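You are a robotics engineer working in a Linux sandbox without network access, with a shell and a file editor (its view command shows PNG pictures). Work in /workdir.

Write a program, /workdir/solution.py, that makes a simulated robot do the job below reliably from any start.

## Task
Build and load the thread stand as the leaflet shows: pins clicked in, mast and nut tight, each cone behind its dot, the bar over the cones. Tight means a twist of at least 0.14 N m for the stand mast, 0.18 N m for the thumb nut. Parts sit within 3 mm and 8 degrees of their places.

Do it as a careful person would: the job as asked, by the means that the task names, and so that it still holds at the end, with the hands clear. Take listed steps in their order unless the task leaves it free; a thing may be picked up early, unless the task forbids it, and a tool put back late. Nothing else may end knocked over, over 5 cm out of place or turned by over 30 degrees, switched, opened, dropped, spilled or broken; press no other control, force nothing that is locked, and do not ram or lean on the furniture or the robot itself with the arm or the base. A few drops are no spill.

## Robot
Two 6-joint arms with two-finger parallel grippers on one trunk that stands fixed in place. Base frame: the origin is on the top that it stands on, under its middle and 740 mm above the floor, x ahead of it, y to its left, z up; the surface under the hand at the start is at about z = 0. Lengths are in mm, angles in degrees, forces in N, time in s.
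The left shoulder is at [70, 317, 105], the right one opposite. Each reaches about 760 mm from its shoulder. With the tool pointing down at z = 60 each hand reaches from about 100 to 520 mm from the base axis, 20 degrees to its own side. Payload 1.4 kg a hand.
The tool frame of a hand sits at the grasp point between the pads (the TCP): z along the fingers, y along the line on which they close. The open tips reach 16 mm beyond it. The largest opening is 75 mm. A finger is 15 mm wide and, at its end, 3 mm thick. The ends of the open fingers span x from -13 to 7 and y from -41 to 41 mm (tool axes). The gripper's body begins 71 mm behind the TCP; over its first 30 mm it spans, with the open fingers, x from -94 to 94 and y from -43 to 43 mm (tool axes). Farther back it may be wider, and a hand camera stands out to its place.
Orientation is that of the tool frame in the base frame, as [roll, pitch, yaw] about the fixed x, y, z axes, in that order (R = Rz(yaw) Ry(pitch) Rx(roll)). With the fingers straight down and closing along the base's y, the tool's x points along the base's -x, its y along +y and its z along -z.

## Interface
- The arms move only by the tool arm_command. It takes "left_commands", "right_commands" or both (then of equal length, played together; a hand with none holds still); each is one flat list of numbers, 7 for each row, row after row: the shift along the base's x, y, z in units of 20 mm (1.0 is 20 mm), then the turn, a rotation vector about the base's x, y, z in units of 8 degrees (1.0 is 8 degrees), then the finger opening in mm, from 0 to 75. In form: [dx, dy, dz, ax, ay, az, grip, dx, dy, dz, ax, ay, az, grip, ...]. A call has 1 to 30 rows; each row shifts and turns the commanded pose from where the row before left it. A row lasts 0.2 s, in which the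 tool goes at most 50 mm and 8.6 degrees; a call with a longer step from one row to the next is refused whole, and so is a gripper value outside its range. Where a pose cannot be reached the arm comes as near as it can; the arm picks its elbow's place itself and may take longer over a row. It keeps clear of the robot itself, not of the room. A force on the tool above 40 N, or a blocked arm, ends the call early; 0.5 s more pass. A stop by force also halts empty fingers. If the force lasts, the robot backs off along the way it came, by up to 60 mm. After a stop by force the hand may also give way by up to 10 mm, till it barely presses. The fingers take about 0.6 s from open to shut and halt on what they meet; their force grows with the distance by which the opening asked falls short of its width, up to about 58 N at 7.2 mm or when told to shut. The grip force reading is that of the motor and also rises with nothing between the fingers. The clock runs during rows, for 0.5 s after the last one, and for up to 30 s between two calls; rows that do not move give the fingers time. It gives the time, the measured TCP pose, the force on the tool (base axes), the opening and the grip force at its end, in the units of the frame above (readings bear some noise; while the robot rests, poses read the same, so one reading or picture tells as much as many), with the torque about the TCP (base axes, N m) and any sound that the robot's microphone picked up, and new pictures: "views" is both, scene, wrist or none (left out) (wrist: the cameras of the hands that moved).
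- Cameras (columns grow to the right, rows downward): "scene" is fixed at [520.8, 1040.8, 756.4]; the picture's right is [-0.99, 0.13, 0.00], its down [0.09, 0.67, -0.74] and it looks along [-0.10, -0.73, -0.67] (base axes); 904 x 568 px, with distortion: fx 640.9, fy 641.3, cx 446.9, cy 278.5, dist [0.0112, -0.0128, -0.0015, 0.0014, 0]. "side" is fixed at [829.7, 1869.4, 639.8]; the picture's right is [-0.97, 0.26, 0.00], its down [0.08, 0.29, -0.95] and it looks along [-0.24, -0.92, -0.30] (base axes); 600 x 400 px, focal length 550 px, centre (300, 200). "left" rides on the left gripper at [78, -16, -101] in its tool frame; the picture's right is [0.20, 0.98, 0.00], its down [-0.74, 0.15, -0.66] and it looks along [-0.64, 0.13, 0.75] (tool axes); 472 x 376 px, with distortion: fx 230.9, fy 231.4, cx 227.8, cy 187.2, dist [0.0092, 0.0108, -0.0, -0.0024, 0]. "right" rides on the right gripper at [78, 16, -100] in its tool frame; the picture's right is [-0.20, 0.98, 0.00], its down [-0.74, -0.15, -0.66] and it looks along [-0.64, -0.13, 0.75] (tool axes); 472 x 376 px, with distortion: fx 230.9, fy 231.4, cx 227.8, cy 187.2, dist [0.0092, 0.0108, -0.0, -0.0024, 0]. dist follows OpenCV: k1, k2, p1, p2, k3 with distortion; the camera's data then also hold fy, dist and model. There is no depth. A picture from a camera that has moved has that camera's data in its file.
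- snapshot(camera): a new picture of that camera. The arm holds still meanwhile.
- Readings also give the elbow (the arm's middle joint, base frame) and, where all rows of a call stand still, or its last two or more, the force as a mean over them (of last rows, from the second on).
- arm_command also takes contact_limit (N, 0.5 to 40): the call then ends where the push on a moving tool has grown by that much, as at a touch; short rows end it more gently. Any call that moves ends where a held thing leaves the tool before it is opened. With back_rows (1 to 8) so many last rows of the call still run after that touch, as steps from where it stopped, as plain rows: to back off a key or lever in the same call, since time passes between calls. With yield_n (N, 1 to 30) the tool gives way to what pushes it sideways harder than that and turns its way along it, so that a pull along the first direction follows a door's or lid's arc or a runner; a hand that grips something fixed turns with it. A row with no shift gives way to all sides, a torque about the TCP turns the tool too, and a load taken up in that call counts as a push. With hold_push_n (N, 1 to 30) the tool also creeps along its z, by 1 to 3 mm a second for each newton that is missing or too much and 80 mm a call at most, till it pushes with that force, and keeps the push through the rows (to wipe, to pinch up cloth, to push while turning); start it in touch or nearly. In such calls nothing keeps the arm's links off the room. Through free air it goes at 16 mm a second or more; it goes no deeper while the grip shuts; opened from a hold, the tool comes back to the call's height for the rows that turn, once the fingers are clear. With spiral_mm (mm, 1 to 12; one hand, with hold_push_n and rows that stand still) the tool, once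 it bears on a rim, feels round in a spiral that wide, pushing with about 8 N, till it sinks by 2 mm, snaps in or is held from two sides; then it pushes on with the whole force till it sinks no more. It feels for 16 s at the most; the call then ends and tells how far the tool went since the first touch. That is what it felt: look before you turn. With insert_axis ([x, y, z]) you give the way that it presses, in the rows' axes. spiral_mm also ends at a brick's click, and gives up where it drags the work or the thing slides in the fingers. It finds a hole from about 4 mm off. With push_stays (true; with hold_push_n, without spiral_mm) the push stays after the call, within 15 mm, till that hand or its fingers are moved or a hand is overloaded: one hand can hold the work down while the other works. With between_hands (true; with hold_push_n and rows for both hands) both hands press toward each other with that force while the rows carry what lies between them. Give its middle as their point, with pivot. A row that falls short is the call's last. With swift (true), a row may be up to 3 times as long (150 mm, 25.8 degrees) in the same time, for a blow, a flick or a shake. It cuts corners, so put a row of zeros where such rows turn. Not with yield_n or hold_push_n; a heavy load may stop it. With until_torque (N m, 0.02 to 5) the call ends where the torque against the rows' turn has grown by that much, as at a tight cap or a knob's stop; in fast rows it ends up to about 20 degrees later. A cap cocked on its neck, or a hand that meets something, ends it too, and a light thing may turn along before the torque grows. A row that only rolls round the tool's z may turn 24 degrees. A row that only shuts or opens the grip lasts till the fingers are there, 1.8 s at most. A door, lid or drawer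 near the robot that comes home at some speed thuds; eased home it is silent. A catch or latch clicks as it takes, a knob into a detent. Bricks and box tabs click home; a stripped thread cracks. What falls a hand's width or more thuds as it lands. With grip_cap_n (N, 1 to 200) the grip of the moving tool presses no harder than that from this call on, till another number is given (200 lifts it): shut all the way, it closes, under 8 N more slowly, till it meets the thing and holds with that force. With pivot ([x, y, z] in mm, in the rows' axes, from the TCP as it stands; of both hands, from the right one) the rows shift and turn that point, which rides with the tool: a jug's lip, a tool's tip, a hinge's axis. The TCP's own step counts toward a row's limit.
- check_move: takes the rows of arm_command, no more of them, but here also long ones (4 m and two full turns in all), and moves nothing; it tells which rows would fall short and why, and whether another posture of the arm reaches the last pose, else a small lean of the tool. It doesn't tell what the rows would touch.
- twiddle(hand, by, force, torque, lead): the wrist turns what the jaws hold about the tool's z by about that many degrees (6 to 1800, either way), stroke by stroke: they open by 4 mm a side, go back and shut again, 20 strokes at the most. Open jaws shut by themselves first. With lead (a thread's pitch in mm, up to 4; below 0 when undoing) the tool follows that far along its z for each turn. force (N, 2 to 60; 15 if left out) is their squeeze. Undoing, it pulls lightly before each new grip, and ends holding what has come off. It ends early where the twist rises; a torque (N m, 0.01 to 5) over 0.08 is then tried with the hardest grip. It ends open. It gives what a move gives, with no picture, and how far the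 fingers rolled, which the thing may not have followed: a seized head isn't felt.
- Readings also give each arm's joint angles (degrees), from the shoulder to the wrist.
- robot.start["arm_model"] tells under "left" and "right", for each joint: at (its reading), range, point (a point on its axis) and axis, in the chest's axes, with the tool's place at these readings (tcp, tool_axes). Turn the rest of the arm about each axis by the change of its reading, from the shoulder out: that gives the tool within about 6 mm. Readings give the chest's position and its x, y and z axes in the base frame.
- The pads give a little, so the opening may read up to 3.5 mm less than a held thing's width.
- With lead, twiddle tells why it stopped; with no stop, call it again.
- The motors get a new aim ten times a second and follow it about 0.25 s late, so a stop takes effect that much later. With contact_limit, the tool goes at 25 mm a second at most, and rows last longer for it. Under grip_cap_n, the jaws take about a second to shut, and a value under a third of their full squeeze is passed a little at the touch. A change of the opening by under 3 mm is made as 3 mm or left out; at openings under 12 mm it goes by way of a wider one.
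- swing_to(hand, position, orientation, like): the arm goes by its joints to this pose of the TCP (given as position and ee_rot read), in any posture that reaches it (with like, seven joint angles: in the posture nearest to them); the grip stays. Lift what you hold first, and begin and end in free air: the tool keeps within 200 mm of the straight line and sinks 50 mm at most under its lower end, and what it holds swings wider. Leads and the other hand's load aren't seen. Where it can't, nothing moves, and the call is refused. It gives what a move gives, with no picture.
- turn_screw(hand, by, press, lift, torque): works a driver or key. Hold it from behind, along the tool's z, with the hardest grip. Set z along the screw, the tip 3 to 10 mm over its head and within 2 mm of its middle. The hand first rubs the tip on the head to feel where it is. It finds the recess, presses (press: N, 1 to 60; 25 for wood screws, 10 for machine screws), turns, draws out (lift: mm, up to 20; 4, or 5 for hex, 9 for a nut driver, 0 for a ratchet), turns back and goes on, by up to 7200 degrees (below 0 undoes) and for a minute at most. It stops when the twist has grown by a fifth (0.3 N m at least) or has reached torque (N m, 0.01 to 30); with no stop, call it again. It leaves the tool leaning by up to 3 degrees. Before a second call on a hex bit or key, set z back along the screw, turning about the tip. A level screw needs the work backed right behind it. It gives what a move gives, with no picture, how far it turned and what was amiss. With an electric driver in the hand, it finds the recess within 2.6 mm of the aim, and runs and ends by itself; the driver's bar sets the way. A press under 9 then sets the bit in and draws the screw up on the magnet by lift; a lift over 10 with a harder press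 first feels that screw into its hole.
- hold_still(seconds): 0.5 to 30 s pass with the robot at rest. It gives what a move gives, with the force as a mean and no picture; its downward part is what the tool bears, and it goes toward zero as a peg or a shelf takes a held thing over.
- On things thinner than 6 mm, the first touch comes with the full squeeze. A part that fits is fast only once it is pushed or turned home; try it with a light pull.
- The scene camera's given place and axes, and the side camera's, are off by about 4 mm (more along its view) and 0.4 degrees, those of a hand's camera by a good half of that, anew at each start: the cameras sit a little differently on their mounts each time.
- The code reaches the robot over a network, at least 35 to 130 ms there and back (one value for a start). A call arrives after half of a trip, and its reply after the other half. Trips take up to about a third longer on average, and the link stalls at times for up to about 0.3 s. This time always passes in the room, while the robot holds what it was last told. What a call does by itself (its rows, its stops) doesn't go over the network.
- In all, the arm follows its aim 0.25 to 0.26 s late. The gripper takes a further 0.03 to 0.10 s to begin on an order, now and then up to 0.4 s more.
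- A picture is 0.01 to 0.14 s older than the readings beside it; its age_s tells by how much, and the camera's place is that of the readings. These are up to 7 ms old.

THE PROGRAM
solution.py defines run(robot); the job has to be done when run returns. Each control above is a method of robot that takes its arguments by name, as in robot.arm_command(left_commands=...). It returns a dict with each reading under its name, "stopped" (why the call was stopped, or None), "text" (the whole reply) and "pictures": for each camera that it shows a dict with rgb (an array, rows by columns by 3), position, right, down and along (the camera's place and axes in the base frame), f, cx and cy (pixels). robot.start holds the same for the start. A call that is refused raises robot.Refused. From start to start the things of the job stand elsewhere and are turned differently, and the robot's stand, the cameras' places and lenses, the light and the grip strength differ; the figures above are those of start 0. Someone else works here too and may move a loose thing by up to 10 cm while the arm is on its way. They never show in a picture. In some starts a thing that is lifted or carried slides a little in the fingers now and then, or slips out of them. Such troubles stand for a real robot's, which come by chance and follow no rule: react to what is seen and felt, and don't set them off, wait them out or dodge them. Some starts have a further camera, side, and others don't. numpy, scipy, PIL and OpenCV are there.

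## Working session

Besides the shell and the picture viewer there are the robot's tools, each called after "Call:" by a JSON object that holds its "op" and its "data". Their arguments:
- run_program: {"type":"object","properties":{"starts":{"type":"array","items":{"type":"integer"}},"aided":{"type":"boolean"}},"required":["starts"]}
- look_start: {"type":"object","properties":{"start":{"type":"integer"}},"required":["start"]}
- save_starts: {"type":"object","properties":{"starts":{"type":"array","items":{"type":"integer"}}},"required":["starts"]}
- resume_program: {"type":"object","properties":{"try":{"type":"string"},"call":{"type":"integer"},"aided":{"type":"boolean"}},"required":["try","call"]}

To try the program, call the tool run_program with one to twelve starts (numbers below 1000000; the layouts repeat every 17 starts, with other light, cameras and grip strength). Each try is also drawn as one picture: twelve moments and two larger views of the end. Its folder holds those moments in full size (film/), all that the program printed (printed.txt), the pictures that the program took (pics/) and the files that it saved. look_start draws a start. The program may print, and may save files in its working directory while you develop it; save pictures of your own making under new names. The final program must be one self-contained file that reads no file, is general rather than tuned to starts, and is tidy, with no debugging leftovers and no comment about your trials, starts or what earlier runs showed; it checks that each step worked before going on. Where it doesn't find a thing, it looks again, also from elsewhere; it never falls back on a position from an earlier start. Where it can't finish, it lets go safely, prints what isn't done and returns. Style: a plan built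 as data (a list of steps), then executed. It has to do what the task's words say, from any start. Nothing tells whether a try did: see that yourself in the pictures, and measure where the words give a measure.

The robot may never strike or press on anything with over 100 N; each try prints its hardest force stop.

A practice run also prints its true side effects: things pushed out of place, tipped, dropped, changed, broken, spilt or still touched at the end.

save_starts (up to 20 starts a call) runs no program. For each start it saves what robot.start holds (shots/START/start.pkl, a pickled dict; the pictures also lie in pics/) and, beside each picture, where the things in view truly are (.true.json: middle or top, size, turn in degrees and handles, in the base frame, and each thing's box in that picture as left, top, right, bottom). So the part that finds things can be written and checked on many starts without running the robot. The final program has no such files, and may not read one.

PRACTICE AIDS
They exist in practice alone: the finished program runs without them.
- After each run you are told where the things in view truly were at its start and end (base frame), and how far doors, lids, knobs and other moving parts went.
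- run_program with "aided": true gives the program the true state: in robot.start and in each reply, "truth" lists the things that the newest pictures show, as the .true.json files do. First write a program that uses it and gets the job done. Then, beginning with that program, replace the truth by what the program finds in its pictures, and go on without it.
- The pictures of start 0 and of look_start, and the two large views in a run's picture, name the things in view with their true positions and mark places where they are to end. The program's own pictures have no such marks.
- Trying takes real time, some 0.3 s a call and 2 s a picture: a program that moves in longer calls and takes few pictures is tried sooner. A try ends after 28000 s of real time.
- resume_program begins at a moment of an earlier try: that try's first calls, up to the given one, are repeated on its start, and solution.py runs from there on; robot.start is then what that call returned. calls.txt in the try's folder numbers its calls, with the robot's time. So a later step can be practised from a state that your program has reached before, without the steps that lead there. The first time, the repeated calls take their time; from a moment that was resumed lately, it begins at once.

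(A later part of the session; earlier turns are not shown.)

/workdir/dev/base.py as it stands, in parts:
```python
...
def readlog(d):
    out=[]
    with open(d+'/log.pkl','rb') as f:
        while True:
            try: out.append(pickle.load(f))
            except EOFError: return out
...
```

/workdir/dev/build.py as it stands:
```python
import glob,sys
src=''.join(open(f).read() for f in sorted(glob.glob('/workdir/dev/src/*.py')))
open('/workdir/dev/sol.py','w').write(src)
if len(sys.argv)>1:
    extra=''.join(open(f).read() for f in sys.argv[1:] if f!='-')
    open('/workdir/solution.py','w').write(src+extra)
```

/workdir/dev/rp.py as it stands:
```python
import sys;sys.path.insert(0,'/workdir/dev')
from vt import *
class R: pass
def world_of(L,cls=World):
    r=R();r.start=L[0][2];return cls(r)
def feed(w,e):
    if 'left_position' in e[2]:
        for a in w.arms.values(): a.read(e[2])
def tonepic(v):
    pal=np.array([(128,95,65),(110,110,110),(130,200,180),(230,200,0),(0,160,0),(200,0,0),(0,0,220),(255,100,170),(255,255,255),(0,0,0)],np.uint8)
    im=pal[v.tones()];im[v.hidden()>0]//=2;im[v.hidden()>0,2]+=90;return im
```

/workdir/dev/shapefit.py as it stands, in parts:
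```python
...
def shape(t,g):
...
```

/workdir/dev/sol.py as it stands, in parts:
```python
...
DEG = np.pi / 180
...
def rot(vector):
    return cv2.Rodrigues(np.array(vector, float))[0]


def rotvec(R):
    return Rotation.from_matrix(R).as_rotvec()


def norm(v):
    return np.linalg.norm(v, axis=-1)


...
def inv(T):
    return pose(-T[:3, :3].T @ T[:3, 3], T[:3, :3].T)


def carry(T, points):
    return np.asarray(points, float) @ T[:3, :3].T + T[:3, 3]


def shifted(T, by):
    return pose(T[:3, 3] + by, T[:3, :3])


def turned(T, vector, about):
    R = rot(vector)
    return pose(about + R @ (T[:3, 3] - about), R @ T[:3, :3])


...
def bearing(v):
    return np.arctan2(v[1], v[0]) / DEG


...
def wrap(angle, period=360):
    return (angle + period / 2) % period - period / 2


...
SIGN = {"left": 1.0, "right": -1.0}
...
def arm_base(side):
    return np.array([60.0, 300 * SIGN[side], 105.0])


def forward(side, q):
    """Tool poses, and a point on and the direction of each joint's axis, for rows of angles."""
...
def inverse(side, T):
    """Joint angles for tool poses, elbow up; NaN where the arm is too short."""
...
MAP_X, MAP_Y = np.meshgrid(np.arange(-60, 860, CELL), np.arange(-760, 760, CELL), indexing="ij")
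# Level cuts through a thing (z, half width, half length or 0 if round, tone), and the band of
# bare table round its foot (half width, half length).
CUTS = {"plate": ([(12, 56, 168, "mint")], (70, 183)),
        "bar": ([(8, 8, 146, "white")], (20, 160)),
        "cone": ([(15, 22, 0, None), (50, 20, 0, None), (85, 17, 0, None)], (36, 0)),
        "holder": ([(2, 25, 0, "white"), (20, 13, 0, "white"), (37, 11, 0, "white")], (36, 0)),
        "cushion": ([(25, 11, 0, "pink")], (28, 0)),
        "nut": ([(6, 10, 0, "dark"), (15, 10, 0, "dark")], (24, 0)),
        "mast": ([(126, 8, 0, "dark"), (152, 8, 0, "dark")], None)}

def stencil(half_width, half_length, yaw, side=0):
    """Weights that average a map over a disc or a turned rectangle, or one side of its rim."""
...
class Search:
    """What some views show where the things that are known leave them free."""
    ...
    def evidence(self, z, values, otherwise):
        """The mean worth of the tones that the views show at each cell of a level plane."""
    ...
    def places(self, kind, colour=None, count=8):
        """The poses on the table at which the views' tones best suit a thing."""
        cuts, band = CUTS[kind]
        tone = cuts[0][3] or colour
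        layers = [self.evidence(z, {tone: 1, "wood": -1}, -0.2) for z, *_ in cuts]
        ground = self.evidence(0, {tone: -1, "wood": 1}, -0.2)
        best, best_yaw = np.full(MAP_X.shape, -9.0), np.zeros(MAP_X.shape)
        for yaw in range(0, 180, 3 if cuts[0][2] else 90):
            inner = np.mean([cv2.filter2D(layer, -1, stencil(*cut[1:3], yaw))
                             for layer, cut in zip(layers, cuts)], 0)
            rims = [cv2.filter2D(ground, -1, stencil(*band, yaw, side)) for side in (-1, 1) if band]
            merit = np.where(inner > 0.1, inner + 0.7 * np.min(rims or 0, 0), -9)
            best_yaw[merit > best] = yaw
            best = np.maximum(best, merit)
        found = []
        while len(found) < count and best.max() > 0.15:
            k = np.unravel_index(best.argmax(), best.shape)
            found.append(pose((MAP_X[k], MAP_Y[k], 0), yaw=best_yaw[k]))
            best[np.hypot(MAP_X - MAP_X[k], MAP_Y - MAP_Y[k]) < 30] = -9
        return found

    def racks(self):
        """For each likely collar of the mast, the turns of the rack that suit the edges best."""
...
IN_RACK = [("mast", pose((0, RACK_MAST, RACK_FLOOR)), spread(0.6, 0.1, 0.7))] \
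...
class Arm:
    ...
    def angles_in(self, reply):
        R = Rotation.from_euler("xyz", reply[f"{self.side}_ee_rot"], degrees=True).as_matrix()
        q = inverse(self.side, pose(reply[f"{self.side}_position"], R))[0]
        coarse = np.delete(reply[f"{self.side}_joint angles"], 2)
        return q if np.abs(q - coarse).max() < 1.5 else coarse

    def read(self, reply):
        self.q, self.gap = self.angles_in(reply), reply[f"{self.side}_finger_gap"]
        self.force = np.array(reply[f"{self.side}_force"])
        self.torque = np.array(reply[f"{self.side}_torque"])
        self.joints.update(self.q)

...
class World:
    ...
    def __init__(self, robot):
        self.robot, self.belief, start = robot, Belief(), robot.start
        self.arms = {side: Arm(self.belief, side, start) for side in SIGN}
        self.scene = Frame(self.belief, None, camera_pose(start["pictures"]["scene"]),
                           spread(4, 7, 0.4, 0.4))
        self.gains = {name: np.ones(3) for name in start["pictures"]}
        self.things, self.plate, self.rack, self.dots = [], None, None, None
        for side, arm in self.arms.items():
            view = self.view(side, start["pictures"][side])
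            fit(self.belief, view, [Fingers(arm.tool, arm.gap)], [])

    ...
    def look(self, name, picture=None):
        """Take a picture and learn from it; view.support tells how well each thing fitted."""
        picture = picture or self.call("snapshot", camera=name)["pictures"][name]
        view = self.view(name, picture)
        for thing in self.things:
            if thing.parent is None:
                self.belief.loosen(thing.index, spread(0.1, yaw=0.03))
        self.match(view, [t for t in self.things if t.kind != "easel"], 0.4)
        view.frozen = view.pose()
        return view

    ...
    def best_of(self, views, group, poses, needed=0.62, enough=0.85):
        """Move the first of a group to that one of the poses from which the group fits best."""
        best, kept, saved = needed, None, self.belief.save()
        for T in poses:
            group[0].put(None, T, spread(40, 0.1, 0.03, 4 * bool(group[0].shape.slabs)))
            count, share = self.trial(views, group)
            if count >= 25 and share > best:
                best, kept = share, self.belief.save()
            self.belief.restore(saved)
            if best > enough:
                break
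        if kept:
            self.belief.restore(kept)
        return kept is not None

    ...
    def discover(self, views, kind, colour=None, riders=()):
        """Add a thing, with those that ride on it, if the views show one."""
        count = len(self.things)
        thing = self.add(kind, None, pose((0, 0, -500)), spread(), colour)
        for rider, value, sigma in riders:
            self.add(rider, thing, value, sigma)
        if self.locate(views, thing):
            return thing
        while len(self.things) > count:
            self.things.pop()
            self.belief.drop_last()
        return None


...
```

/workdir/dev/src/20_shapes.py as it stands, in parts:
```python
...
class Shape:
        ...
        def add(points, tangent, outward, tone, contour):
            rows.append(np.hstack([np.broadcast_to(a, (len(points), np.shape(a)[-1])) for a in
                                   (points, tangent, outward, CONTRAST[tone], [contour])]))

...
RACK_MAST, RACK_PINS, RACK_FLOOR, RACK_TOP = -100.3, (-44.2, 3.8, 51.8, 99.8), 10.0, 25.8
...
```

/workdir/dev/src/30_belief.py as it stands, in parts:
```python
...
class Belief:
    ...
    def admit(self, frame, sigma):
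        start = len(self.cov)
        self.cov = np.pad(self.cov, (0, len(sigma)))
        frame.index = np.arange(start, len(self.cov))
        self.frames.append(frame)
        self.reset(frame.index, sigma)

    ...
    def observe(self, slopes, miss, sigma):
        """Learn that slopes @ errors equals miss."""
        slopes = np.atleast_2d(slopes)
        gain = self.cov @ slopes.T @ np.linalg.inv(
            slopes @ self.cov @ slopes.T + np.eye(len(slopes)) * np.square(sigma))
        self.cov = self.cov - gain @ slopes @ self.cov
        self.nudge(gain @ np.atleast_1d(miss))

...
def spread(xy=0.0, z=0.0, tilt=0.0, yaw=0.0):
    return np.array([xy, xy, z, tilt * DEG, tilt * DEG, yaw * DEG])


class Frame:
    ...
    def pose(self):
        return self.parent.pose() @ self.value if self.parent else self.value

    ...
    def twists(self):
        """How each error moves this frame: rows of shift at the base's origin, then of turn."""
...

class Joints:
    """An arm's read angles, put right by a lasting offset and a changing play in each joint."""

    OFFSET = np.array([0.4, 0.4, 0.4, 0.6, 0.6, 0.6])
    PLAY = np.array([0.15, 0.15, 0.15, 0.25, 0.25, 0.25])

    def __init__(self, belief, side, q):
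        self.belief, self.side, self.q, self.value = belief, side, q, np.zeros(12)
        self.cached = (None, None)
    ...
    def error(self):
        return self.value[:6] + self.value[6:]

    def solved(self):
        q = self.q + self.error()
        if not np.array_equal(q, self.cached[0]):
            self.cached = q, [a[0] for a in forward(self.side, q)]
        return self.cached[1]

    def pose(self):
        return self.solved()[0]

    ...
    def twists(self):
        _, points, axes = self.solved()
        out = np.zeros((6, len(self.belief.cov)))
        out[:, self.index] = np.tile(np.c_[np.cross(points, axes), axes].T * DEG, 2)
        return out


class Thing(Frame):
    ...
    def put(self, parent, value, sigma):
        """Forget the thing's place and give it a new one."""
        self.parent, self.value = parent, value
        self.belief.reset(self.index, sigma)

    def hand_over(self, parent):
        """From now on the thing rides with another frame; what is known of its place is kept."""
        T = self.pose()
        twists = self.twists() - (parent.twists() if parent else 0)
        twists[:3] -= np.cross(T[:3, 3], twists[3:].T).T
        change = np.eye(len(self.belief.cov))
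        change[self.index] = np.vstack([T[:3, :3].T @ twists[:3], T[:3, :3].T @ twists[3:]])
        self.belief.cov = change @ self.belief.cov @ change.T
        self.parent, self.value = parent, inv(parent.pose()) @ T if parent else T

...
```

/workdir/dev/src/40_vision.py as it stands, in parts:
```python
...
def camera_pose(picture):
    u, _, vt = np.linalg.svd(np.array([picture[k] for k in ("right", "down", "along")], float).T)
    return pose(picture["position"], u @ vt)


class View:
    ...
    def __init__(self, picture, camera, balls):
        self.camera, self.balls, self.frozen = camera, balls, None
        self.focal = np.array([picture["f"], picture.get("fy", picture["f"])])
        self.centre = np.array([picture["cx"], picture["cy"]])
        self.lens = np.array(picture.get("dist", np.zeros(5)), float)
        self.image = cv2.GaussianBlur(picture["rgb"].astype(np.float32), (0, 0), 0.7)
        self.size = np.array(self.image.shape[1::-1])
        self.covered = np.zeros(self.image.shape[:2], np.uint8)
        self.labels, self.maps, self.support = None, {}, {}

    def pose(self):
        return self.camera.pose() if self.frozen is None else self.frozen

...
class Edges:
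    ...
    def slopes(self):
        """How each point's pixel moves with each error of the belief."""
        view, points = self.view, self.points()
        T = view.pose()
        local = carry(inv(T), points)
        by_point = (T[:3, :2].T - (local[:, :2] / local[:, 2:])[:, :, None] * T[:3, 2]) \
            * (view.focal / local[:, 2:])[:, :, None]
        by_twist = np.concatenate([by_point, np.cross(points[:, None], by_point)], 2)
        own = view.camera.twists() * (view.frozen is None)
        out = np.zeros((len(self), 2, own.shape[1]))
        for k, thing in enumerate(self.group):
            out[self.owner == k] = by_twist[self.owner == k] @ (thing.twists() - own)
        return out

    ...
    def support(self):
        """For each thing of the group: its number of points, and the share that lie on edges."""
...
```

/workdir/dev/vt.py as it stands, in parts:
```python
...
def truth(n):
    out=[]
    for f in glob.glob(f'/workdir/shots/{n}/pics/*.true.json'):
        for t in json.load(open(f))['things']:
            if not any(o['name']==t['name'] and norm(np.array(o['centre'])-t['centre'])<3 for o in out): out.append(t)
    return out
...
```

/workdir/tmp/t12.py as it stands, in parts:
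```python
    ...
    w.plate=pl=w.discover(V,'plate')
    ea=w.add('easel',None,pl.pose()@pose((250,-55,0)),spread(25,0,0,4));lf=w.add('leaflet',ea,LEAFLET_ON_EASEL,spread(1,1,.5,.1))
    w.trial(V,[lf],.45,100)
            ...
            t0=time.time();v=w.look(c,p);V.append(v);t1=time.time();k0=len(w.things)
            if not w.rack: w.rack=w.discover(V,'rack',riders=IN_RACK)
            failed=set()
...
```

View /workdir/tmp/m.png

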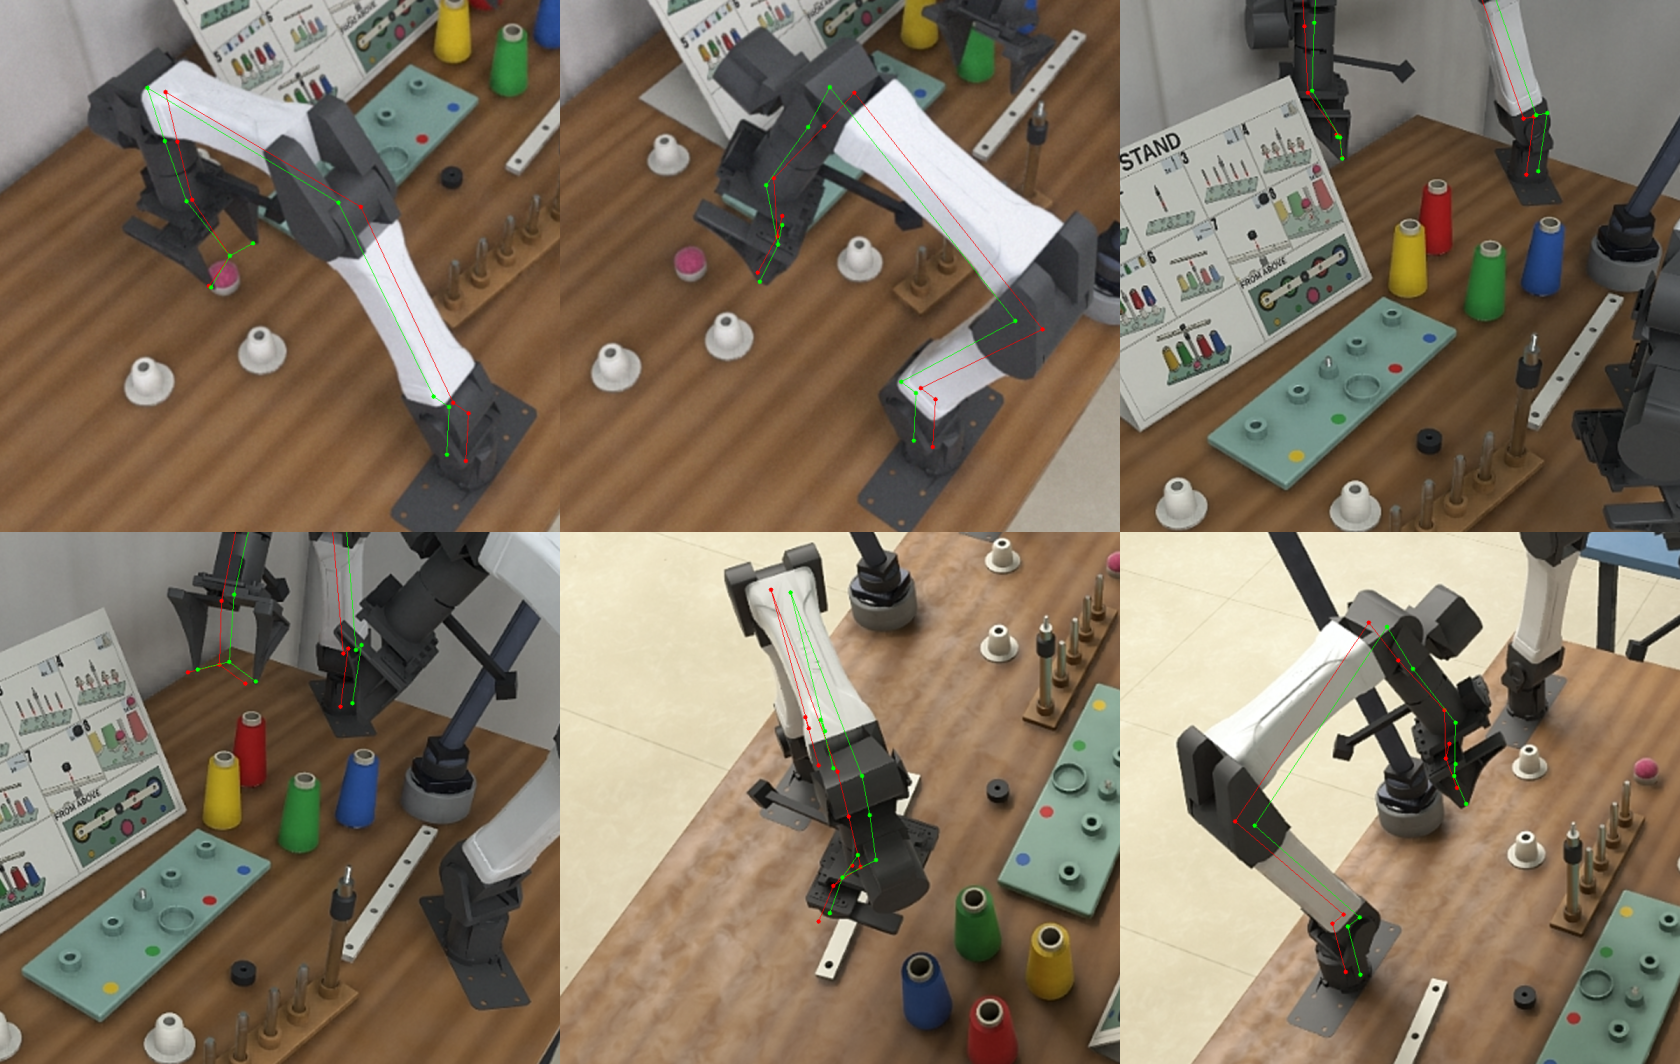

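```bash
cd /workdir && cat > tmp/t14.py <<'EOF'
import sys;sys.path.insert(0,'/workdir/dev')
from rp import *
from scipy.optimize import least_squares
QH=np.array([0.5,25,74,82,90,0.5])
def modelA(side,x,q,C0):
    T0=forward(side,q)[0][0];M=inv(T0)@C0
    off=forward(side,QH+x[:6])[0][0][:3,3]-forward(side,QH)[0][0][:3,3]
    return shifted(forward(side,q+x[:6])[0][0],x[12:15]-off)@M@pose(x[6:9],rot(x[9:12]*DEG))
def modelB(side,x,q,C0):
    T0=forward(side,q)[0][0];M=inv(T0)@C0
    off=forward(side,QH-x[:6])[0][0][:3,3]-forward(side,QH)[0][0][:3,3]
    return forward(side,inverse(side,shifted(T0,off+x[12:15]))[0]+x[:6])[0][0]@M@pose(x[6:9],rot(x[9:12]*DEG))
L=readlog('runs/005_start8');w=world_of(L)
for e in L[:12]:
    if 'left_position' in e[2]: print(w.arms['left'].angles_in(e[2])-np.delete(e[2]['left_joint angles'],2))
for model in (modelA,modelB):
  allx=[];tot=0;EE=[]
  for n in (0,1,2,4,6,8,9,14,15):
    rec=pickle.load(open(f'tmp/cam{n}.pkl','rb'))
    for side in SIGN:
        r=[e for e in rec if e[0]==side]
        if len(r)<3: continue
        def res(x,raw=False):
            out=[]
            for _,q,C0,C,cov,i in r:
                D=inv(C)@model(side,x,q,C0);e=np.r_[D[:3,3],rotvec(D[:3,:3])]
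                if raw: out.append(np.r_[e[:3],e[3:]/DEG]);continue
                W=np.linalg.cholesky(np.linalg.inv(cov*2+np.diag(spread(.7,.7,.15,.15)**2))).T
                out.append(W@e)
            if raw: return np.array(out)
            return np.r_[np.concatenate(out),x/[3,3,3,3,3,3,2.3,2.3,3.5,.27,.27,.27,1,1,1]]
        s=least_squares(res,np.zeros(15),loss='soft_l1');E=res(s.x,True);tot+=s.cost
        allx.append(s.x);EE+=[np.r_[SIGN[side],e[1],ee] for e,ee in zip(r,E)]
        print('%.0f'%s.cost,end=' ')
  EE=np.array(EE);print();print(tot,np.mean(allx,0),np.std(allx,0),np.sqrt((EE[:,7:]**2).mean(0)))
  for j in range(6): print(j+1,[round(np.corrcoef(EE[:,1+j],EE[:,7+k]*(EE[:,0] if k in(0,4,5) else 1))[0,1],2).item() for k in range(6)])
EOF
OMP_NUM_THREADS=1 python3 tmp/t14.py| sed 's/\. / /g;s/\.\]/]/g;s/  */ /g'
```

```text
[ 0.02 0.03 0.02 0.05 -0 0.02]
[-0.02 0.01 -0.11 0.1 0.08 -0.01]
[-0.02 0.01 -0.11 0.1 -0.08 0.01]
[ 0.06 -0.11 0.07 -0.07 0.08 0.1 ]
[ 0.1 -0.11 0.07 -0.08 0.1 0.14]
[-0.02 -0.07 -0.02 0.01 0.07 0.03]
[ 0.07 -0.04 -0.05 0.01 0.07 0.03]
[ 0.07 -0.06 -0.04 -0.04 -0.01 -0.03]
25 4 14 11 25 12 18 22 18 46 20 18 18 5 25 4 17 
303.37759002552565 [-0.11 0.23 -0.7 0.85 0.2 0.08 0.41 -1.96 -1.94 -0.17 0.03 0.02 0 -0.08 -0.49] [0.38 0.35 0.75 2.74 1.07 2.23 2.22 0.79 3 0.24 0.07 0.12 0.39 0.41 0.3 ] [1.91 1.93 1.06 0.34 0.29 0.4 ]
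1 [0.52, 0.59, -0.08, -0.31, -0.52, -0.73]
2 [-0.0, -0.06, -0.13, 0.05, -0.07, 0.15]
3 [-0.18, 0.04, 0.13, 0.23, 0.23, 0.03]
4 [-0.23, -0.35, 0.36, 0.46, 0.33, 0.37]
5 [0.03, 0.16, 0.06, 0.06, 0.15, -0.13]
6 [0.07, 0.18, 0.07, 0.04, 0.07, -0.18]
25 4 14 11 26 12 19 23 19 47 26 19 18 6 32 4 17 
322.252438608499 [-0.12 0.19 -0.83 1.02 0.27 0.05 0.4 -2.37 -1.72 -0.18 0.02 0.01 0.01 -0.08 -0.53] [0.37 0.38 0.75 2.78 1.04 2.25 2.15 0.86 2.93 0.26 0.08 0.1 0.39 0.41 0.29] [1.9 1.95 1.07 0.35 0.3 0.45]
1 [0.53, 0.6, -0.06, -0.25, -0.56, -0.74]
2 [-0.01, -0.02, -0.15, 0.01, -0.04, 0.2]
3 [-0.18, 0.0, 0.14, 0.26, 0.22, -0.01]
4 [-0.24, -0.37, 0.35, 0.47, 0.31, 0.33]
5 [0.05, 0.14, 0.05, 0.08, 0.13, -0.16]
6 [0.1, 0.17, 0.08, 0.07, 0.02, -0.22]
```

```bash
cd /workdir && cat > tmp/t14.py <<'EOF'
import sys;sys.path.insert(0,'/workdir/dev')
from rp import *
from scipy.optimize import least_squares
QH=np.array([0.5,25,74,82,90,0.5])
def model(side,x,q,C0,way):
    T0=forward(side,q)[0][0];M=inv(T0)@C0
    B=turned(np.eye(4),np.r_[x[21:23],0]*DEG,arm_base(side))
    off=(B@forward(side,QH+x[:6])[0][0])[:3,3]-forward(side,QH)[0][0][:3,3]
    return shifted(B@forward(side,q+x[:6]+x[15:21]*(q-QH)/100+x[23:29]*way)[0][0],x[12:15]-off)@M@pose(x[6:9],rot(x[9:12]*DEG))
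data=[]
for n in (0,1,2,4,6,8,9,14,15):
    rec=pickle.load(open(f'tmp/cam{n}.pkl','rb'));L=readlog(f'runs/005_start{n}');w=world_of(L)
    for side in SIGN:
        r=[e for e in rec if e[0]==side]
        if len(r)<3: continue
        way=np.zeros(6);q=w.arms[side].q;W={0:way}
        for i,e in enumerate(L[1:],1):
            if 'left_position' in e[2]:
                q2=w.arms[side].angles_in(e[2]);way=np.where(abs(q2-q)>1,np.sign(q2-q),way);q=q2
            W[i]=way
        data.append((n,side,r,W))
for name,g,t,b in (('none',1e-3,1e-3,1e-3),('gain',2,1e-3,1e-3),('tilt',1e-3,1,1e-3),('back',1e-3,1e-3,.5),('all',2,1,.5)):
    allx=[];tot=0;EE=[]
    for n,side,r,Wy in data:
        def res(x,raw=False):
            out=[]
            for _,q,C0,C,cov,i in r:
                D=inv(C)@model(side,x,q,C0,Wy[i]);e=np.r_[D[:3,3],rotvec(D[:3,:3])]
                if raw: out.append(np.r_[e[:3],e[3:]/DEG]);continue
                W=np.linalg.cholesky(np.linalg.inv(cov*2+np.diag(spread(.7,.7,.15,.15)**2))).T
                out.append(W@e)
            if raw: return np.array(out)
            return np.r_[np.concatenate(out),x/np.r_[3,3,3,3,3,3,2.3,2.3,3.5,.27,.27,.27,1,1,1,[g]*6,t,t,[b]*6]]
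        s=least_squares(res,np.zeros(29));E=res(s.x,True);tot+=s.cost
        allx.append(s.x);EE+=list(E)
    print(name,'%.0f'%tot,np.sqrt((np.array(EE)**2).mean(0)));print('  m',np.mean(allx,0).round(1));print('  s',np.std(allx,0).round(1))
EOF
OMP_NUM_THREADS=1 python3 tmp/t14.py| sed 's/\. / /g;s/\.\]/]/g;s/  */ /g'
```

```text
none 537 [1.9 1.76 1.19 0.34 0.3 0.37]
 m [-0.1 0.3 -0.7 0.9 0.2 0 0.5 -2.2 -2.2 -0.2 0 0 0.2 -0.2 -0.7 0 -0 -0 -0 -0 -0 0 -0 -0 0 -0 -0 -0 -0 ]
 s [0.4 0.3 0.8 2.7 1 2.2 2.5 0.9 3.1 0.3 0.1 0.2 0.6 0.6 0.4 0 0 0 0 0 0 0 0 0 0 0 0 0 0 ]
gain 395 [1.67 1.77 1.12 0.24 0.24 0.31]
 m [-0.3 0.2 -1.1 1.1 0.2 -0 0.4 -1.7 -1.9 -0.1 0.1 0 0 -0.2 -0.5 0.2 -0.5 -0.5 -2 0.2 -0.3 0 -0 -0 0 0 -0 -0 -0 ]
 s [0.4 0.3 1 2.7 1 2.3 2.2 1.1 2.9 0.2 0.1 0.2 0.4 0.6 0.3 0.3 0.7 1 2.6 1.4 0.5 0 0 0 0 0 0 0 0 ]
tilt 169 [1.34 1.08 0.74 0.17 0.23 0.11]
 m [-0 0.5 -0.3 0.6 0.1 0.3 0.7 -0.4 -1.9 0 -0 -0 0.1 -0.1 -0.1 -0 0 -0 -0 -0 -0 0 -0.8 -0 0 -0 -0 -0 -0 ]
 s [0.3 0.3 0.8 2.6 1 2.2 1.7 1.3 3.1 0.1 0.1 0.1 0.4 0.5 0.3 0 0 0 0 0 0 0.2 0.4 0 0 0 0 0 0 ]
back 401 [1.76 1.78 1.05 0.32 0.21 0.32]
 m [-0.2 0.4 -1 1 0.2 -0 0.5 -2.1 -1.8 -0.1 -0 -0.1 -0.1 -0.1 -0.6 0 -0 -0 -0 0 -0 0 -0 -0 0 0.1 -0.1 0 -0.1]
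 s [0.4 0.4 1 3.1 1.1 2.3 2.5 1 3 0.2 0.1 0.2 0.6 0.5 0.4 0 0 0 0 0 0 0 0 0.2 0.2 0.2 0.2 0.2 0.1]
all 95 [1.11 0.93 0.59 0.14 0.11 0.09]
 m [-0 0.6 -0.4 0.6 0 0.3 0.6 -0.5 -1.5 0 -0 -0 -0.1 -0.1 -0.1 0 0.1 -0.2 -0.4 -0 -0.1 0 -0.8 -0.1 -0 -0 -0 -0.1 -0 ]
 s [0.4 0.4 0.9 2.5 1 2.2 1.7 1.2 2.8 0.2 0 0.1 0.5 0.3 0.3 0.3 0.4 0.4 0.5 0.6 0.4 0.2 0.4 0.1 0.1 0.1 0.1 0.1 0.1]
```

```bash
cd /workdir && cat > dev/ed.py <<'EOF'
def sub(f,a,b,count=1):
    if '/' not in f:
        import glob;f=glob.glob(f'/workdir/dev/src/{f}*.py')[0]
    s=open(f).read();assert a in s,(f,a);open(f,'w').write(s.replace(a,b,count))
EOF
python3 - <<'EOF'
import sys;sys.path.insert(0,'dev')
from ed import sub
sub('30','''    """An arm's read angles, put right by a lasting offset and a changing play in each joint."""

    OFFSET = np.array([0.4, 0.4, 0.4, 0.6, 0.6, 0.6])
    PLAY = np.array([0.15, 0.15, 0.15, 0.25, 0.25, 0.25])

    def __init__(self, belief, side, q):
        self.belief, self.side, self.q, self.value = belief, side, q, np.zeros(12)
        self.cached = (None, None)
        belief.admit(self, np.r_[self.OFFSET, self.PLAY])
''','''    """An arm's read angles, put right by a lasting offset and a changing play in each joint and by
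    an error of its base. The errors cancel at the TCP in the posture in which it was zeroed."""

    OFFSET = np.array([0.5, 0.6, 0.9, 3.0, 1.4, 2.6])
    PLAY = np.array([0.15, 0.15, 0.2, 0.3, 0.3, 0.25])
    ZEROED = np.array([0.5, 25, 74, 82, 90, 0.5])

    def __init__(self, belief, side):
        self.belief, self.side, self.q, self.value = belief, side, self.ZEROED, np.zeros(12)
        self.base = Frame(belief, None, pose(), spread(60, 60, 0.7, 0.05))
        self.cached = (None, None)
        belief.admit(self, np.r_[self.OFFSET, self.PLAY])
        belief.observe(twists_at(self.twists(), self.pose()[:3, 3])[:3], np.zeros(3), 1.5)
''')
sub('30','''        return self.solved()[0]
''','''        return self.base.value @ self.solved()[0]
''')
sub('30','''        out = np.zeros((6, len(self.belief.cov)))
        out[:, self.index] = np.tile''','''        points, axes = carry(self.base.value, points), axes @ self.base.value[:3, :3].T
        out = self.base.twists()
        out[:, self.index] = np.tile''')
sub('30','''class Frame:''','''def twists_at(twists, point):
    """Twists with their shift taken at a point instead of the origin."""
    return np.vstack([twists[:3] - np.cross(point, twists[3:].T).T, twists[3:]])


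class Frame:''')
sub('30','''        twists = self.twists() - (parent.twists() if parent else 0)
        twists[:3] -= np.cross(T[:3, 3], twists[3:].T).T
''','''        twists = twists_at(self.twists() - (parent.twists() if parent else 0), T[:3, 3])
''')
sub('50','''        self.joints = Joints(belief, side, self.angles_in(start))
        self.tool = Frame(belief, self.joints, pose(), spread(3, 3, 3, 3))
        mount = inv(self.joints.pose()) @ camera_pose(start["pictures"][side])
        self.camera = Frame(belief, self.tool, mount, spread(2, 3.5, 0.25, 0.25))
        self.read(start)
''','''        self.joints = Joints(belief, side)
        self.read(start)
        self.tool = Frame(belief, self.joints, pose(), spread(1, 1, 0.3, 0.3))
        mount = inv(self.joints.pose()) @ camera_pose(start["pictures"][side])
        self.camera = Frame(belief, self.tool, mount, spread(2, 3.5, 0.25, 0.25))
''')
sub('50','''        return inverse(self.side, T @ inv(self.tool.value)) - self.joints.error()
''','''        T = inv(self.joints.base.value) @ T @ inv(self.tool.value)
        return inverse(self.side, T) - self.joints.error()
''')
sub('50','''        return forward(self.side, q + self.joints.error())[0] @ self.tool.value
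''','''        T = forward(self.side, q + self.joints.error())[0]
        return self.joints.base.value @ T @ self.tool.value
''')
sub('50','''        T = T @ self.tool.value
        centres''','''        T = self.joints.base.value @ T @ self.tool.value
        points += (carry(self.joints.base.value, points) - points) * np.c_[[0, 0, 0.5, 1, 1, 1]]
        centres''')
sub('50','''        while len(self.things) > count:
            self.things.pop()
''','''        while len(self.things) > count:
            gone = self.things.pop()
            for view in views:
                view.support.pop(gone, None)
''')
EOF
python3 dev/build.py;OMP_NUM_THREADS=1 python3 tmp/t12.py 0 1 2 4 > tmp/o1 & OMP_NUM_THREADS=1 python3 tmp/t12.py 6 8 9 14 15 > tmp/o2; wait; cat tmp/o1 tmp/o2 | grep -v "+ bad:$" | sed 's/(.yellow.*blue.), array//'
```

```text
start 0
  3 s 1609 0.93 0.0 2.5 + rac mas hol hol hol hol con con con con bar nut cus bad:
 mas2 pin1 pin2 pin2 pin2 hol3 hol2 hol3 hol2 con2 con2 con3 con2 bar2 nut3 cus4 [] (([49., 73., 51., 44.]))
start 1
  3 s 1086 0.93 0.0 3.0 + hol hol hol con con con con bar cus bad:
  7 r 549 0.87 0.3 1.9 + hol bad:
 hol8 hol8 hol8 con8 con8 con8 con8 bar8 cus8 hol8 [('nut', None)] (([60., 51., 49., 51.]))
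start 2
  3 s 858 0.96 0.0 3.2 + hol hol hol con con con con bar cus bad:
  5 l 700 0.91 0.3 2.0 + hol bad:
  21 s 608 0.94 0.1 3.0 + bad: hol23/0.0
 hol1 hol1 hol2 con0 con1 con0 con1 bar0 cus1 hol1 [('nut', None)] (([17., 46., 51., 45.]))
start 4
  3 s 985 0.87 0.1 2.9 + hol con con con con bar bad: bar135/0.4
  5 l 705 0.91 0.3 1.9 + hol bad:
  7 r 555 0.88 0.3 2.4 + hol cus bad:
  13 r 209 0.81 0.1 1.3 + rac mas nut bad:
 hol11 con11 con10 con10 con10 bar11 hol14 hol14 cus13 mas12 pin12 pin12 pin12 pin13 nut11 [('holder', None)] (([44., 54., 49., 56.]))
start 6
  3 s 1134 0.77 0.0 3.2 + rac mas hol hol hol hol con con con con bar nut cus bad: rac177/0.2 pin27/0.4 pin27/0.4
  7 r 844 0.81 0.3 0.0 + bad: rac97/0.3
  11 r 517 0.72 0.2 0.0 + bad: rac102/0.4 mas57/0.2
  13 l 348 0.59 0.2 0.0 + bad: rac74/0.0 mas67/0.2
  17 l 565 0.85 0.2 0.0 + bad: nut26/0.3
  20 s 774 0.83 0.2 0.0 + bad: rac93/0.4
 WRONG-mast[473. 583.  10.] WRONG-pin[502. 631.  10.] WRONG-pin[527. 672.  10.] WRONG-pin[551. 713.  10.] WRONG-pin[576. 754.  10.] hol5 hol4 hol5 hol5 con8 con7 con9 con8 bar7 nut6 cus6 [] (([29., 49., 45., 60.]))
start 8
  3 s 813 0.93 0.0 3.1 + hol hol hol con con con con bar cus bad:
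  5 l 816 0.93 0.3 2.1 + hol bad:
  12 l 601 0.97 0.1 0.7 + rac mas nut bad:
 hol7 hol6 hol7 con9 con8 con10 con9 bar9 cus7 hol9 mas7 pin7 pin6 pin6 pin6 nut8 [] (([34., 40., 45., 63.]))
start 9
  3 s 1168 0.95 0.1 3.8 + con con con con bar bad:
  5 l 753 0.90 0.2 3.3 + hol bad:
  7 r 413 0.87 0.3 3.5 + hol bad:
  9 l 761 0.86 0.1 3.8 + hol cus bad:
  15 l 467 0.90 0.1 4.0 + bad: lea47/0.4
  19 l 232 0.91 0.1 4.2 + hol bad:
  20 s 1306 0.91 0.1 3.7 + bad: hol35/0.2
 con8 con7 con7 con7 bar7 hol9 hol9 hol9 cus9 hol10 [('nut', None)] (([38., 55., 54., 16.]))
start 14
  3 s 854 0.97 0.0 2.8 + con con con con cus bad:
  5 l 545 0.91 0.2 3.3 + hol hol bad:
  14 r 134 0.84 0.1 3.6 + bar bad:
  18 r 484 0.86 0.1 3.0 + hol bad:
 con5 con5 con5 con5 cus5 hol5 hol5 bar5 hol4 [('holder', None), ('nut', None)] (([25., 49., 45., 49.]))
start 15
  3 s 716 0.89 0.0 3.3 + hol con con con con cus bad:
  5 l 716 0.88 0.3 3.0 + hol bar bad:
  9 l 755 0.88 0.1 3.8 + hol bad:
  12 r 172 0.87 0.1 3.6 + hol bad:
 hol13 con16 con15 con16 con15 cus14 hol16 bar13 hol15 hol17 [('nut', None)] (([33., 27., 40., 62.]))
```

```bash
cd /workdir && python3 - <<'EOF'
import sys;sys.path.insert(0,'dev')
from ed import sub
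sub('30','''class Joints:''','''class Fixed:
    """A pose that is taken as sure relative to a frame."""

    def __init__(self, parent, T):
        self.parent, self.value, self.twists = parent, inv(parent.pose()) @ T, parent.twists

    def pose(self):
        return self.parent.pose() @ self.value


class Joints:''')
sub('30','''        twists = twists_at(self.twists() - (parent.twists() if parent else 0), T[:3, 3])''','''        twists = twists_at(self.twists() - parent.twists(), T[:3, 3])''')
sub('30','inv(parent.pose()) @ T if parent else T','inv(parent.pose()) @ T')
sub('40','self.camera, self.balls, self.frozen = camera, balls, None','self.camera, self.balls = camera, balls')
sub('40','return self.camera.pose() if self.frozen is None else self.frozen','return self.camera.pose()')
sub('40','own = view.camera.twists() * (view.frozen is None)','own = view.camera.twists()')
sub('50','''        self.scene = Frame(self.belief, None, camera_pose''','''        self.table = Frame(self.belief, None, pose(), spread(12, yaw=0.6))
        self.scene = Frame(self.belief, self.table, camera_pose''')
sub('50','if thing.parent is None:','if thing.parent is self.table:')
sub('50','view.frozen = view.pose()','view.camera = Fixed(self.table, view.pose())')
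sub('50','''            group[0].put(None, T, spread(40, 0.1, 0.03, 4 * bool(group[0].shape.slabs)))''','''            group[0].put(self.table, inv(self.table.pose()) @ T,
                         spread(40, 0.1, 0.03, 4 * bool(group[0].shape.slabs)))''')
sub('50','thing = self.add(kind, None, pose((0, 0, -500))','thing = self.add(kind, self.table, pose((0, 0, -500))')
sub('tmp/t12.py',"w.add('easel',None,","w.add('easel',w.table,")
sub('tmp/t12.py',"if not w.rack: w.rack=w.discover(V,'rack',riders=IN_RACK)","""if not w.rack and i<10:
                m=[o for o in truth(n) if o['name']=='stand mast'][0];S=Search(V,w.things)
                print('   collar',[int(norm(T[:2,3]-m['centre'][:2])) for T in S.places('mast',count=4)],'racks',[(int(norm(carry(T,(0,RACK_MAST,0))[:2]-m['centre'][:2])),int(wrap(bearing(T[:3,0])-90-m['yaw']))) for T in S.racks()])""")
EOF
python3 dev/build.py;OMP_NUM_THREADS=1 python3 tmp/t12.py 0 1 2 4 > tmp/o1 & OMP_NUM_THREADS=1 python3 tmp/t12.py 6 8 9 14 15 > tmp/o2; wait; cat tmp/o1 tmp/o2 | grep -v "+.* bad:$" | sed 's/(.yellow.*blue.), array//'
```

```text
start 0
   collar [3, 387, 96, 170] racks [(3, -1), (3, 8), (96, -19), (96, -11), (96, -25), (96, -43)]
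   collar [96, 3, 426, 166] racks [(3, -1), (3, 13), (3, -43), (3, -33), (3, -29), (3, -53)]
   collar [96, 3, 166, 387] racks [(3, -1), (3, -45), (3, -29), (3, -33), (96, -21), (3, -39)]
   collar [96, 2, 166, 343] racks [(2, -1), (2, -27), (2, -41), (2, -33), (2, -45), (96, -25)]
 hol2 hol3 hol2 hol1 con1 con2 con3 con1 bar2 cus1 [('nut', None)] (([49., 75., 52., 44.]))
start 1
   collar [631, 604, 578, 552] racks [(631, -172), (604, -166), (604, -172), (631, -158), (578, -168), (578, -160)]
   collar [631, 604, 578, 552] racks [(631, -174), (604, -168), (631, -158), (578, -168), (578, -172), (578, -162)]
   collar [631, 604, 578, 552] racks [(631, -172), (631, -166), (604, -166), (631, -158), (578, -168), (578, -160)]
   collar [631, 604, 578, 552] racks [(631, -172), (631, -166), (604, -110), (604, -166), (631, -94), (631, -158)]
 hol2 hol2 hol1 con3 con3 con4 con4 bar3 cus2 hol2 [('nut', None)] (([60., 51., 49., 51.]))
start 2
   collar [640, 635, 435, 629] racks [(640, -85), (640, -81), (635, -89), (640, -93), (635, -81), (629, -79)]
   collar [640, 635, 435, 629] racks [(640, -85), (640, -81), (640, -91), (635, -87), (635, -81), (629, -79)]
   collar [640, 435, 636, 828] racks [(640, -87), (640, -81), (636, -81), (640, -93), (636, -89), (636, -97)]
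   collar [640, 636, 435, 828] racks [(640, -85), (640, -81), (636, -81), (640, -93), (636, -87), (636, -95)]
  21 s 610 0.95 0.1 0.0 + bad: hol23/0.0
 hol3 hol3 hol3 con3 con3 con3 con3 bar3 cus3 hol3 [('nut', None)] (([17., 46., 51., 41.]))
start 4
   collar [667, 646, 551, 676] racks [(667, -105), (551, -47), (646, -71), (667, -91), (667, -87), (667, -95)]
  3 s 985 0.87 0.1 2.0 + hol con con con con bar bad: bar135/0.4
   collar [667, 646, 551, 676] racks [(646, -91), (646, 131), (551, -53), (676, -67), (551, 43), (667, 141)]
   collar [667, 646, 551, 676] racks [(646, 135), (667, 141), (667, 147), (676, 137), (676, 131), (667, 157)]
   collar [667, 646, 551, 676] racks [(646, 135), (646, 131), (667, 141), (676, 139), (667, 163), (676, 117)]
  16 l 567 0.90 0.1 0.8 + hol bad: hol33/0.2
 hol2 con1 con1 con2 con1 bar2 hol2 cus2 hol2 [('holder', None), ('nut', None)] (([45., 54., 57., 57.]))
start 6
   collar [438, 332, 606, 642] racks [(606, -42), (642, -43), (642, -48), (642, -52), (642, -137), (642, -141)]
   collar [438, 332, 415, 606] racks [(606, -148), (606, -144), (606, -156), (606, -159), (606, -133), (606, -50)]
   collar [438, 415, 611, 654] racks [(654, -50), (611, -46), (654, -54), (611, -40), (654, 174), (654, -172)]
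   collar [438, 415, 611, 654] racks [(611, -159), (611, -144), (611, -148), (611, -46), (654, -50), (654, -54)]
 hol3 hol2 hol3 hol2 con0 con2 con1 con1 bar2 cus2 [('nut', None)] (([30., 48., 45., 60.]))
start 8
   collar [720, 692, 129, 712] racks [(129, -146), (129, -142), (129, 6), (129, -88), (129, -76), (129, -130)]
   collar [720, 692, 127, 712] racks [(127, -92), (127, -98), (127, -86), (127, -74), (127, -110), (127, -106)]
   collar [720, 692, 130, 712] racks [(130, -60), (130, -52), (130, -56), (130, -90), (130, -78), (130, -72)]
   collar [720, 692, 130, 712] racks [(130, -62), (130, -52), (130, -56), (130, -70), (130, -76), (130, -90)]
 hol1 hol1 hol2 con2 con2 con2 con3 bar3 cus2 hol1 [('nut', None)] (([34., 43., 45., 63.]))
start 9
   collar [444, 557, 538, 517] racks [(538, -30), (538, -26), (557, -28), (517, -34), (517, -38), (517, -30)]
   collar [557, 538, 517, 501] racks [(538, -34), (538, 72), (538, -30), (557, -32), (557, -28), (517, -42)]
   collar [557, 538, 517, 501] racks [(538, -36), (538, -30), (557, -32), (557, -28), (538, 72), (517, -42)]
   collar [557, 538, 517, 501] racks [(538, 72), (517, 80), (538, 68), (538, 122), (557, -178), (538, -36)]
  15 l 467 0.90 0.1 0.5 + bad: lea47/0.4
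  20 s 1306 0.92 0.1 0.0 + bad: hol35/0.2
 con2 con2 con2 con2 bar2 hol2 hol2 hol2 cus2 hol2 [('nut', None)] (([36., 56., 54., 16.]))
start 14
   collar [567, 531, 497, 496] racks [(496, 11), (531, 171), (497, 163), (496, 17), (567, 175), (567, 161)]
   collar [572, 531, 497, 496] racks [(496, 9), (496, -165), (497, 165), (531, 169), (496, 15), (531, 173)]
   collar [569, 531, 497, 496] racks [(496, -165), (496, -157), (496, -169), (496, -152), (496, -148), (496, -137)]
   collar [569, 531, 497, 496] racks [(496, -165), (496, 177), (496, -147), (496, -173), (496, -134), (496, -139)]
 con3 con2 con3 con3 cus3 hol3 hol3 bar3 [('holder', None), ('holder', None), ('nut', None)] (([25., 49., 44., 49.]))
start 15
   collar [610, 626, 443, 526] racks [(626, -54), (443, -62), (626, -50), (610, -172), (610, -90), (626, -18)]
   collar [610, 626, 529, 585] racks [(585, -46), (626, -60), (626, -56), (585, -14), (585, 156), (610, 164)]
   collar [610, 626, 529, 585] racks [(585, -48), (585, -44), (626, -58), (626, -52), (585, -14), (585, 156)]
   collar [610, 626, 529, 585] racks [(529, -62), (529, -88), (529, -68), (529, -56), (529, -50), (529, -98)]
 hol2 con1 con1 con2 con1 cus1 hol1 hol3 bar1 hol2 [('nut', None)] (([31., 35., 49., 62.]))
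```

```bash
cd /workdir && python3 - <<'EOF'
import sys;sys.path.insert(0,'dev')
from ed import sub
sub('45','''# Level cuts through a thing (z, half width, half length or 0 if round, tone), and the band of
# bare table round its foot (half width, half length).
CUTS = {"plate": ([(12, 56, 168, "mint")], (70, 183)),
        "bar": ([(8, 8, 146, "white")], (20, 160)),
        "cone": ([(15, 22, 0, None), (50, 20, 0, None), (85, 17, 0, None)], (36, 0)),
        "holder": ([(2, 25, 0, "white"), (20, 13, 0, "white"), (37, 11, 0, "white")], (36, 0)),
        "cushion": ([(25, 11, 0, "pink")], (28, 0)),
        "nut": ([(6, 10, 0, "dark"), (15, 10, 0, "dark")], (24, 0)),
        "mast": ([(126, 8, 0, "dark"), (152, 8, 0, "dark")], None)}''','''# A thing's tone, level cuts through it, and a rim round it that shows the bare table; cuts and rim
# are given as (z, half width, half length or 0 if round).
CUTS = {"plate": ("mint", [(12, 56, 168)], (0, 70, 183)),
        "bar": ("white", [(8, 8, 146)], (0, 20, 160)),
        "cone": (None, [(15, 22, 0), (50, 20, 0), (85, 17, 0)], (0, 36, 0)),
        "holder": ("white", [(2, 25, 0), (20, 13, 0), (37, 11, 0)], (0, 36, 0)),
        "cushion": ("pink", [(25, 11, 0)], (0, 28, 0)),
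        "nut": ("dark", [(6, 10, 0), (15, 10, 0)], (0, 24, 0)),
        "mast": ("dark", [(138, 8, 0), (150, 8, 0)], (144, 30, 0))}''')
sub('45','''        cuts, band = CUTS[kind]
        tone = cuts[0][3] or colour
''','''        tone, cuts, rim = CUTS[kind]
        tone = tone or colour
''')
sub('45','''        ground = self.evidence(0, {tone: -1, "wood": 1}, -0.2)''','''        ground = self.evidence(rim[0], {tone: -1, "wood": 1}, -0.2)''')
sub('45','''            rims = [cv2.filter2D(ground, -1, stencil(*band, yaw, side)) for side in (-1, 1) if band]
            merit = np.where(inner > 0.1, inner + 0.7 * np.min(rims or 0, 0), -9)''','''            outer = np.minimum(*(cv2.filter2D(ground, -1, stencil(*rim[1:], yaw, side))
                                 for side in (-1, 1)))
            merit = np.where(inner > 0.1, inner + 0.7 * outer, -9)''')
sub('45','stencil(*cut[1:3], yaw)','stencil(*cut[1:], yaw)')
sub('tmp/t12.py',"""for T in S.racks()])""","""for T in S.racks()])
            if not w.rack: w.rack=w.discover(V,'rack',riders=IN_RACK)""")
EOF
python3 dev/build.py;OMP_NUM_THREADS=1 python3 tmp/t12.py 0 1 2 4 > tmp/o1 & OMP_NUM_THREADS=1 python3 tmp/t12.py 6 8 9 14 15 > tmp/o2; wait; cat tmp/o1 tmp/o2 | grep -v "+ bad:$" | sed 's/(.yellow.*blue.), array.*//'
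```

```text
start 0
   collar [148, 7, 359, 93] racks [(7, 3), (148, 177), (148, 163), (148, 171), (93, -19), (93, -13)]
  3 s 1608 0.92 0.1 2.8 + rac mas hol hol hol hol con con con con bar nut cus bad:
 mas1 pin2 pin1 pin1 pin1 hol2 hol2 hol2 hol1 con1 con1 con2 con1 bar1 nut1 cus2 [] (
start 1
   collar [57, 1, 263, 352] racks [(1, -2), (1, 6), (57, -14), (57, -2), (57, -8), (57, -30)]
  3 s 1581 0.90 0.1 2.8 + rac mas hol hol hol con con con con bar nut cus bad:
  7 r 936 0.92 0.4 0.4 + hol bad:
  9 l 1145 0.83 0.2 0.0 + bad: pin31/0.4
 mas3 pin2 pin2 pin2 pin1 hol2 hol2 hol1 con3 con3 con4 con4 bar3 nut3 cus2 hol2 [] (
start 2
   collar [57, 435, 629, 639] racks [(57, -129), (57, -123), (57, -117), (57, -135), (57, -107), (639, -87)]
  3 s 858 0.96 0.0 3.2 + hol hol hol con con con con bar cus bad:
   collar [435, 629, 639, 9] racks [(9, -151), (9, -139), (9, -131), (9, -145), (9, -171), (9, 2)]
  5 l 810 0.91 0.3 2.7 + rac mas hol nut bad:
  21 s 745 0.90 0.2 0.0 + bad: hol23/0.0
 hol3 hol2 hol3 con3 con4 con3 con4 bar3 cus3 mas3 pin3 pin3 pin3 pin3 hol3 nut2 [] (
start 4
   collar [136, 10, 776, 424] racks [(10, -1), (10, -7), (136, 17), (136, 13), (136, 25), (136, 3)]
  3 s 1387 0.88 0.1 2.7 + rac mas hol con con con con bar nut bad: bar135/0.4
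  5 l 788 0.95 0.4 0.7 + hol bad:
  7 r 935 0.90 0.3 0.6 + cus bad:
 mas1 pin2 pin1 pin1 pin1 hol1 con1 con1 con2 con2 bar1 nut1 hol2 cus1 [('holder', None), ('holder', None)] (
start 6
   collar [9, 440, 160, 341] racks [(9, 0), (9, 12), (9, -14), (9, 28), (9, 34), (9, 94)]
  3 s 1041 0.92 0.0 3.0 + rac mas hol hol hol hol con con con con bar nut cus bad:
  20 s 1083 0.87 0.2 0.0 + bad: hol23/0.3
 mas2 pin2 pin3 pin3 pin3 hol2 hol3 hol4 hol3 con0 con2 con1 con1 bar2 nut2 cus2 [] (
start 8
   collar [158, 9, 120, 273] racks [(158, 110), (9, -156), (9, 55), (158, 152), (120, -148), (9, -134)]
  3 s 813 0.93 0.0 3.3 + hol hol hol con con con con bar cus bad:
   collar [9, 117, 370, 477] racks [(9, -138), (9, -152), (9, -143), (9, -166), (9, -162), (9, -106)]
  5 l 816 0.93 0.3 2.4 + hol bad:
   collar [5, 120, 465, 370] racks [(5, 0), (5, -58), (465, -122), (5, -8), (5, -44), (5, -52)]
  7 r 855 0.91 0.3 0.8 + rac mas nut bad:
 hol1 hol1 hol2 con2 con2 con3 con3 bar3 cus2 hol1 mas3 pin2 pin2 pin2 pin2 nut2 [] (
start 9
   collar [232, 13, 444, 446] racks [(13, 0), (13, -4), (13, -12), (13, 8), (13, 172), (232, -10)]
  3 s 1518 0.94 0.1 2.4 + rac mas con con con con bar nut bad:
  5 l 881 0.92 0.4 1.3 + hol hol bad:
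  7 r 811 0.86 0.3 1.2 + hol bad:
  9 l 1127 0.87 0.2 0.8 + cus bad: cus22/0.2
  15 l 469 0.90 0.2 0.7 + bad: lea47/0.4
  19 l 232 0.91 0.1 0.6 + hol bad:
  20 s 1490 0.91 0.2 0.0 + bad: hol35/0.2
 mas2 pin2 pin2 pin2 pin3 con2 con2 con2 con2 bar2 nut2 hol2 hol2 hol2 cus2 hol1 [] (
start 14
   collar [238, 4, 499, 545] racks [(4, -1), (4, 17), (4, -111), (4, -151), (4, -107), (4, -173)]
  3 s 1244 0.94 0.0 2.7 + rac mas con con con con nut cus bad:
  5 l 764 0.92 0.4 1.8 + hol bad:
  9 l 839 0.88 0.2 1.9 + hol bad:
  14 r 374 0.82 0.2 1.9 + bar bad:
 mas3 pin3 pin2 pin3 pin2 con3 con2 con3 con3 nut2 cus3 hol3 hol3 bar3 [('holder', None), ('holder', None)] (
start 15
   collar [313, 516, 19, 379] racks [(19, 0), (19, 12), (19, 18), (19, 40), (19, 176), (19, 48)]
  3 s 849 0.89 0.0 2.9 + rac mas hol con con con con nut cus bad:
  5 l 787 0.91 0.4 1.6 + hol bar bad:
  7 r 881 0.88 0.3 1.0 + hol bad:
  9 l 1123 0.87 0.2 0.3 + hol bad:
 mas1 pin2 pin1 pin2 pin2 hol2 con2 con1 con2 con2 nut1 cus2 hol3 bar2 hol1 hol2 [] (
```

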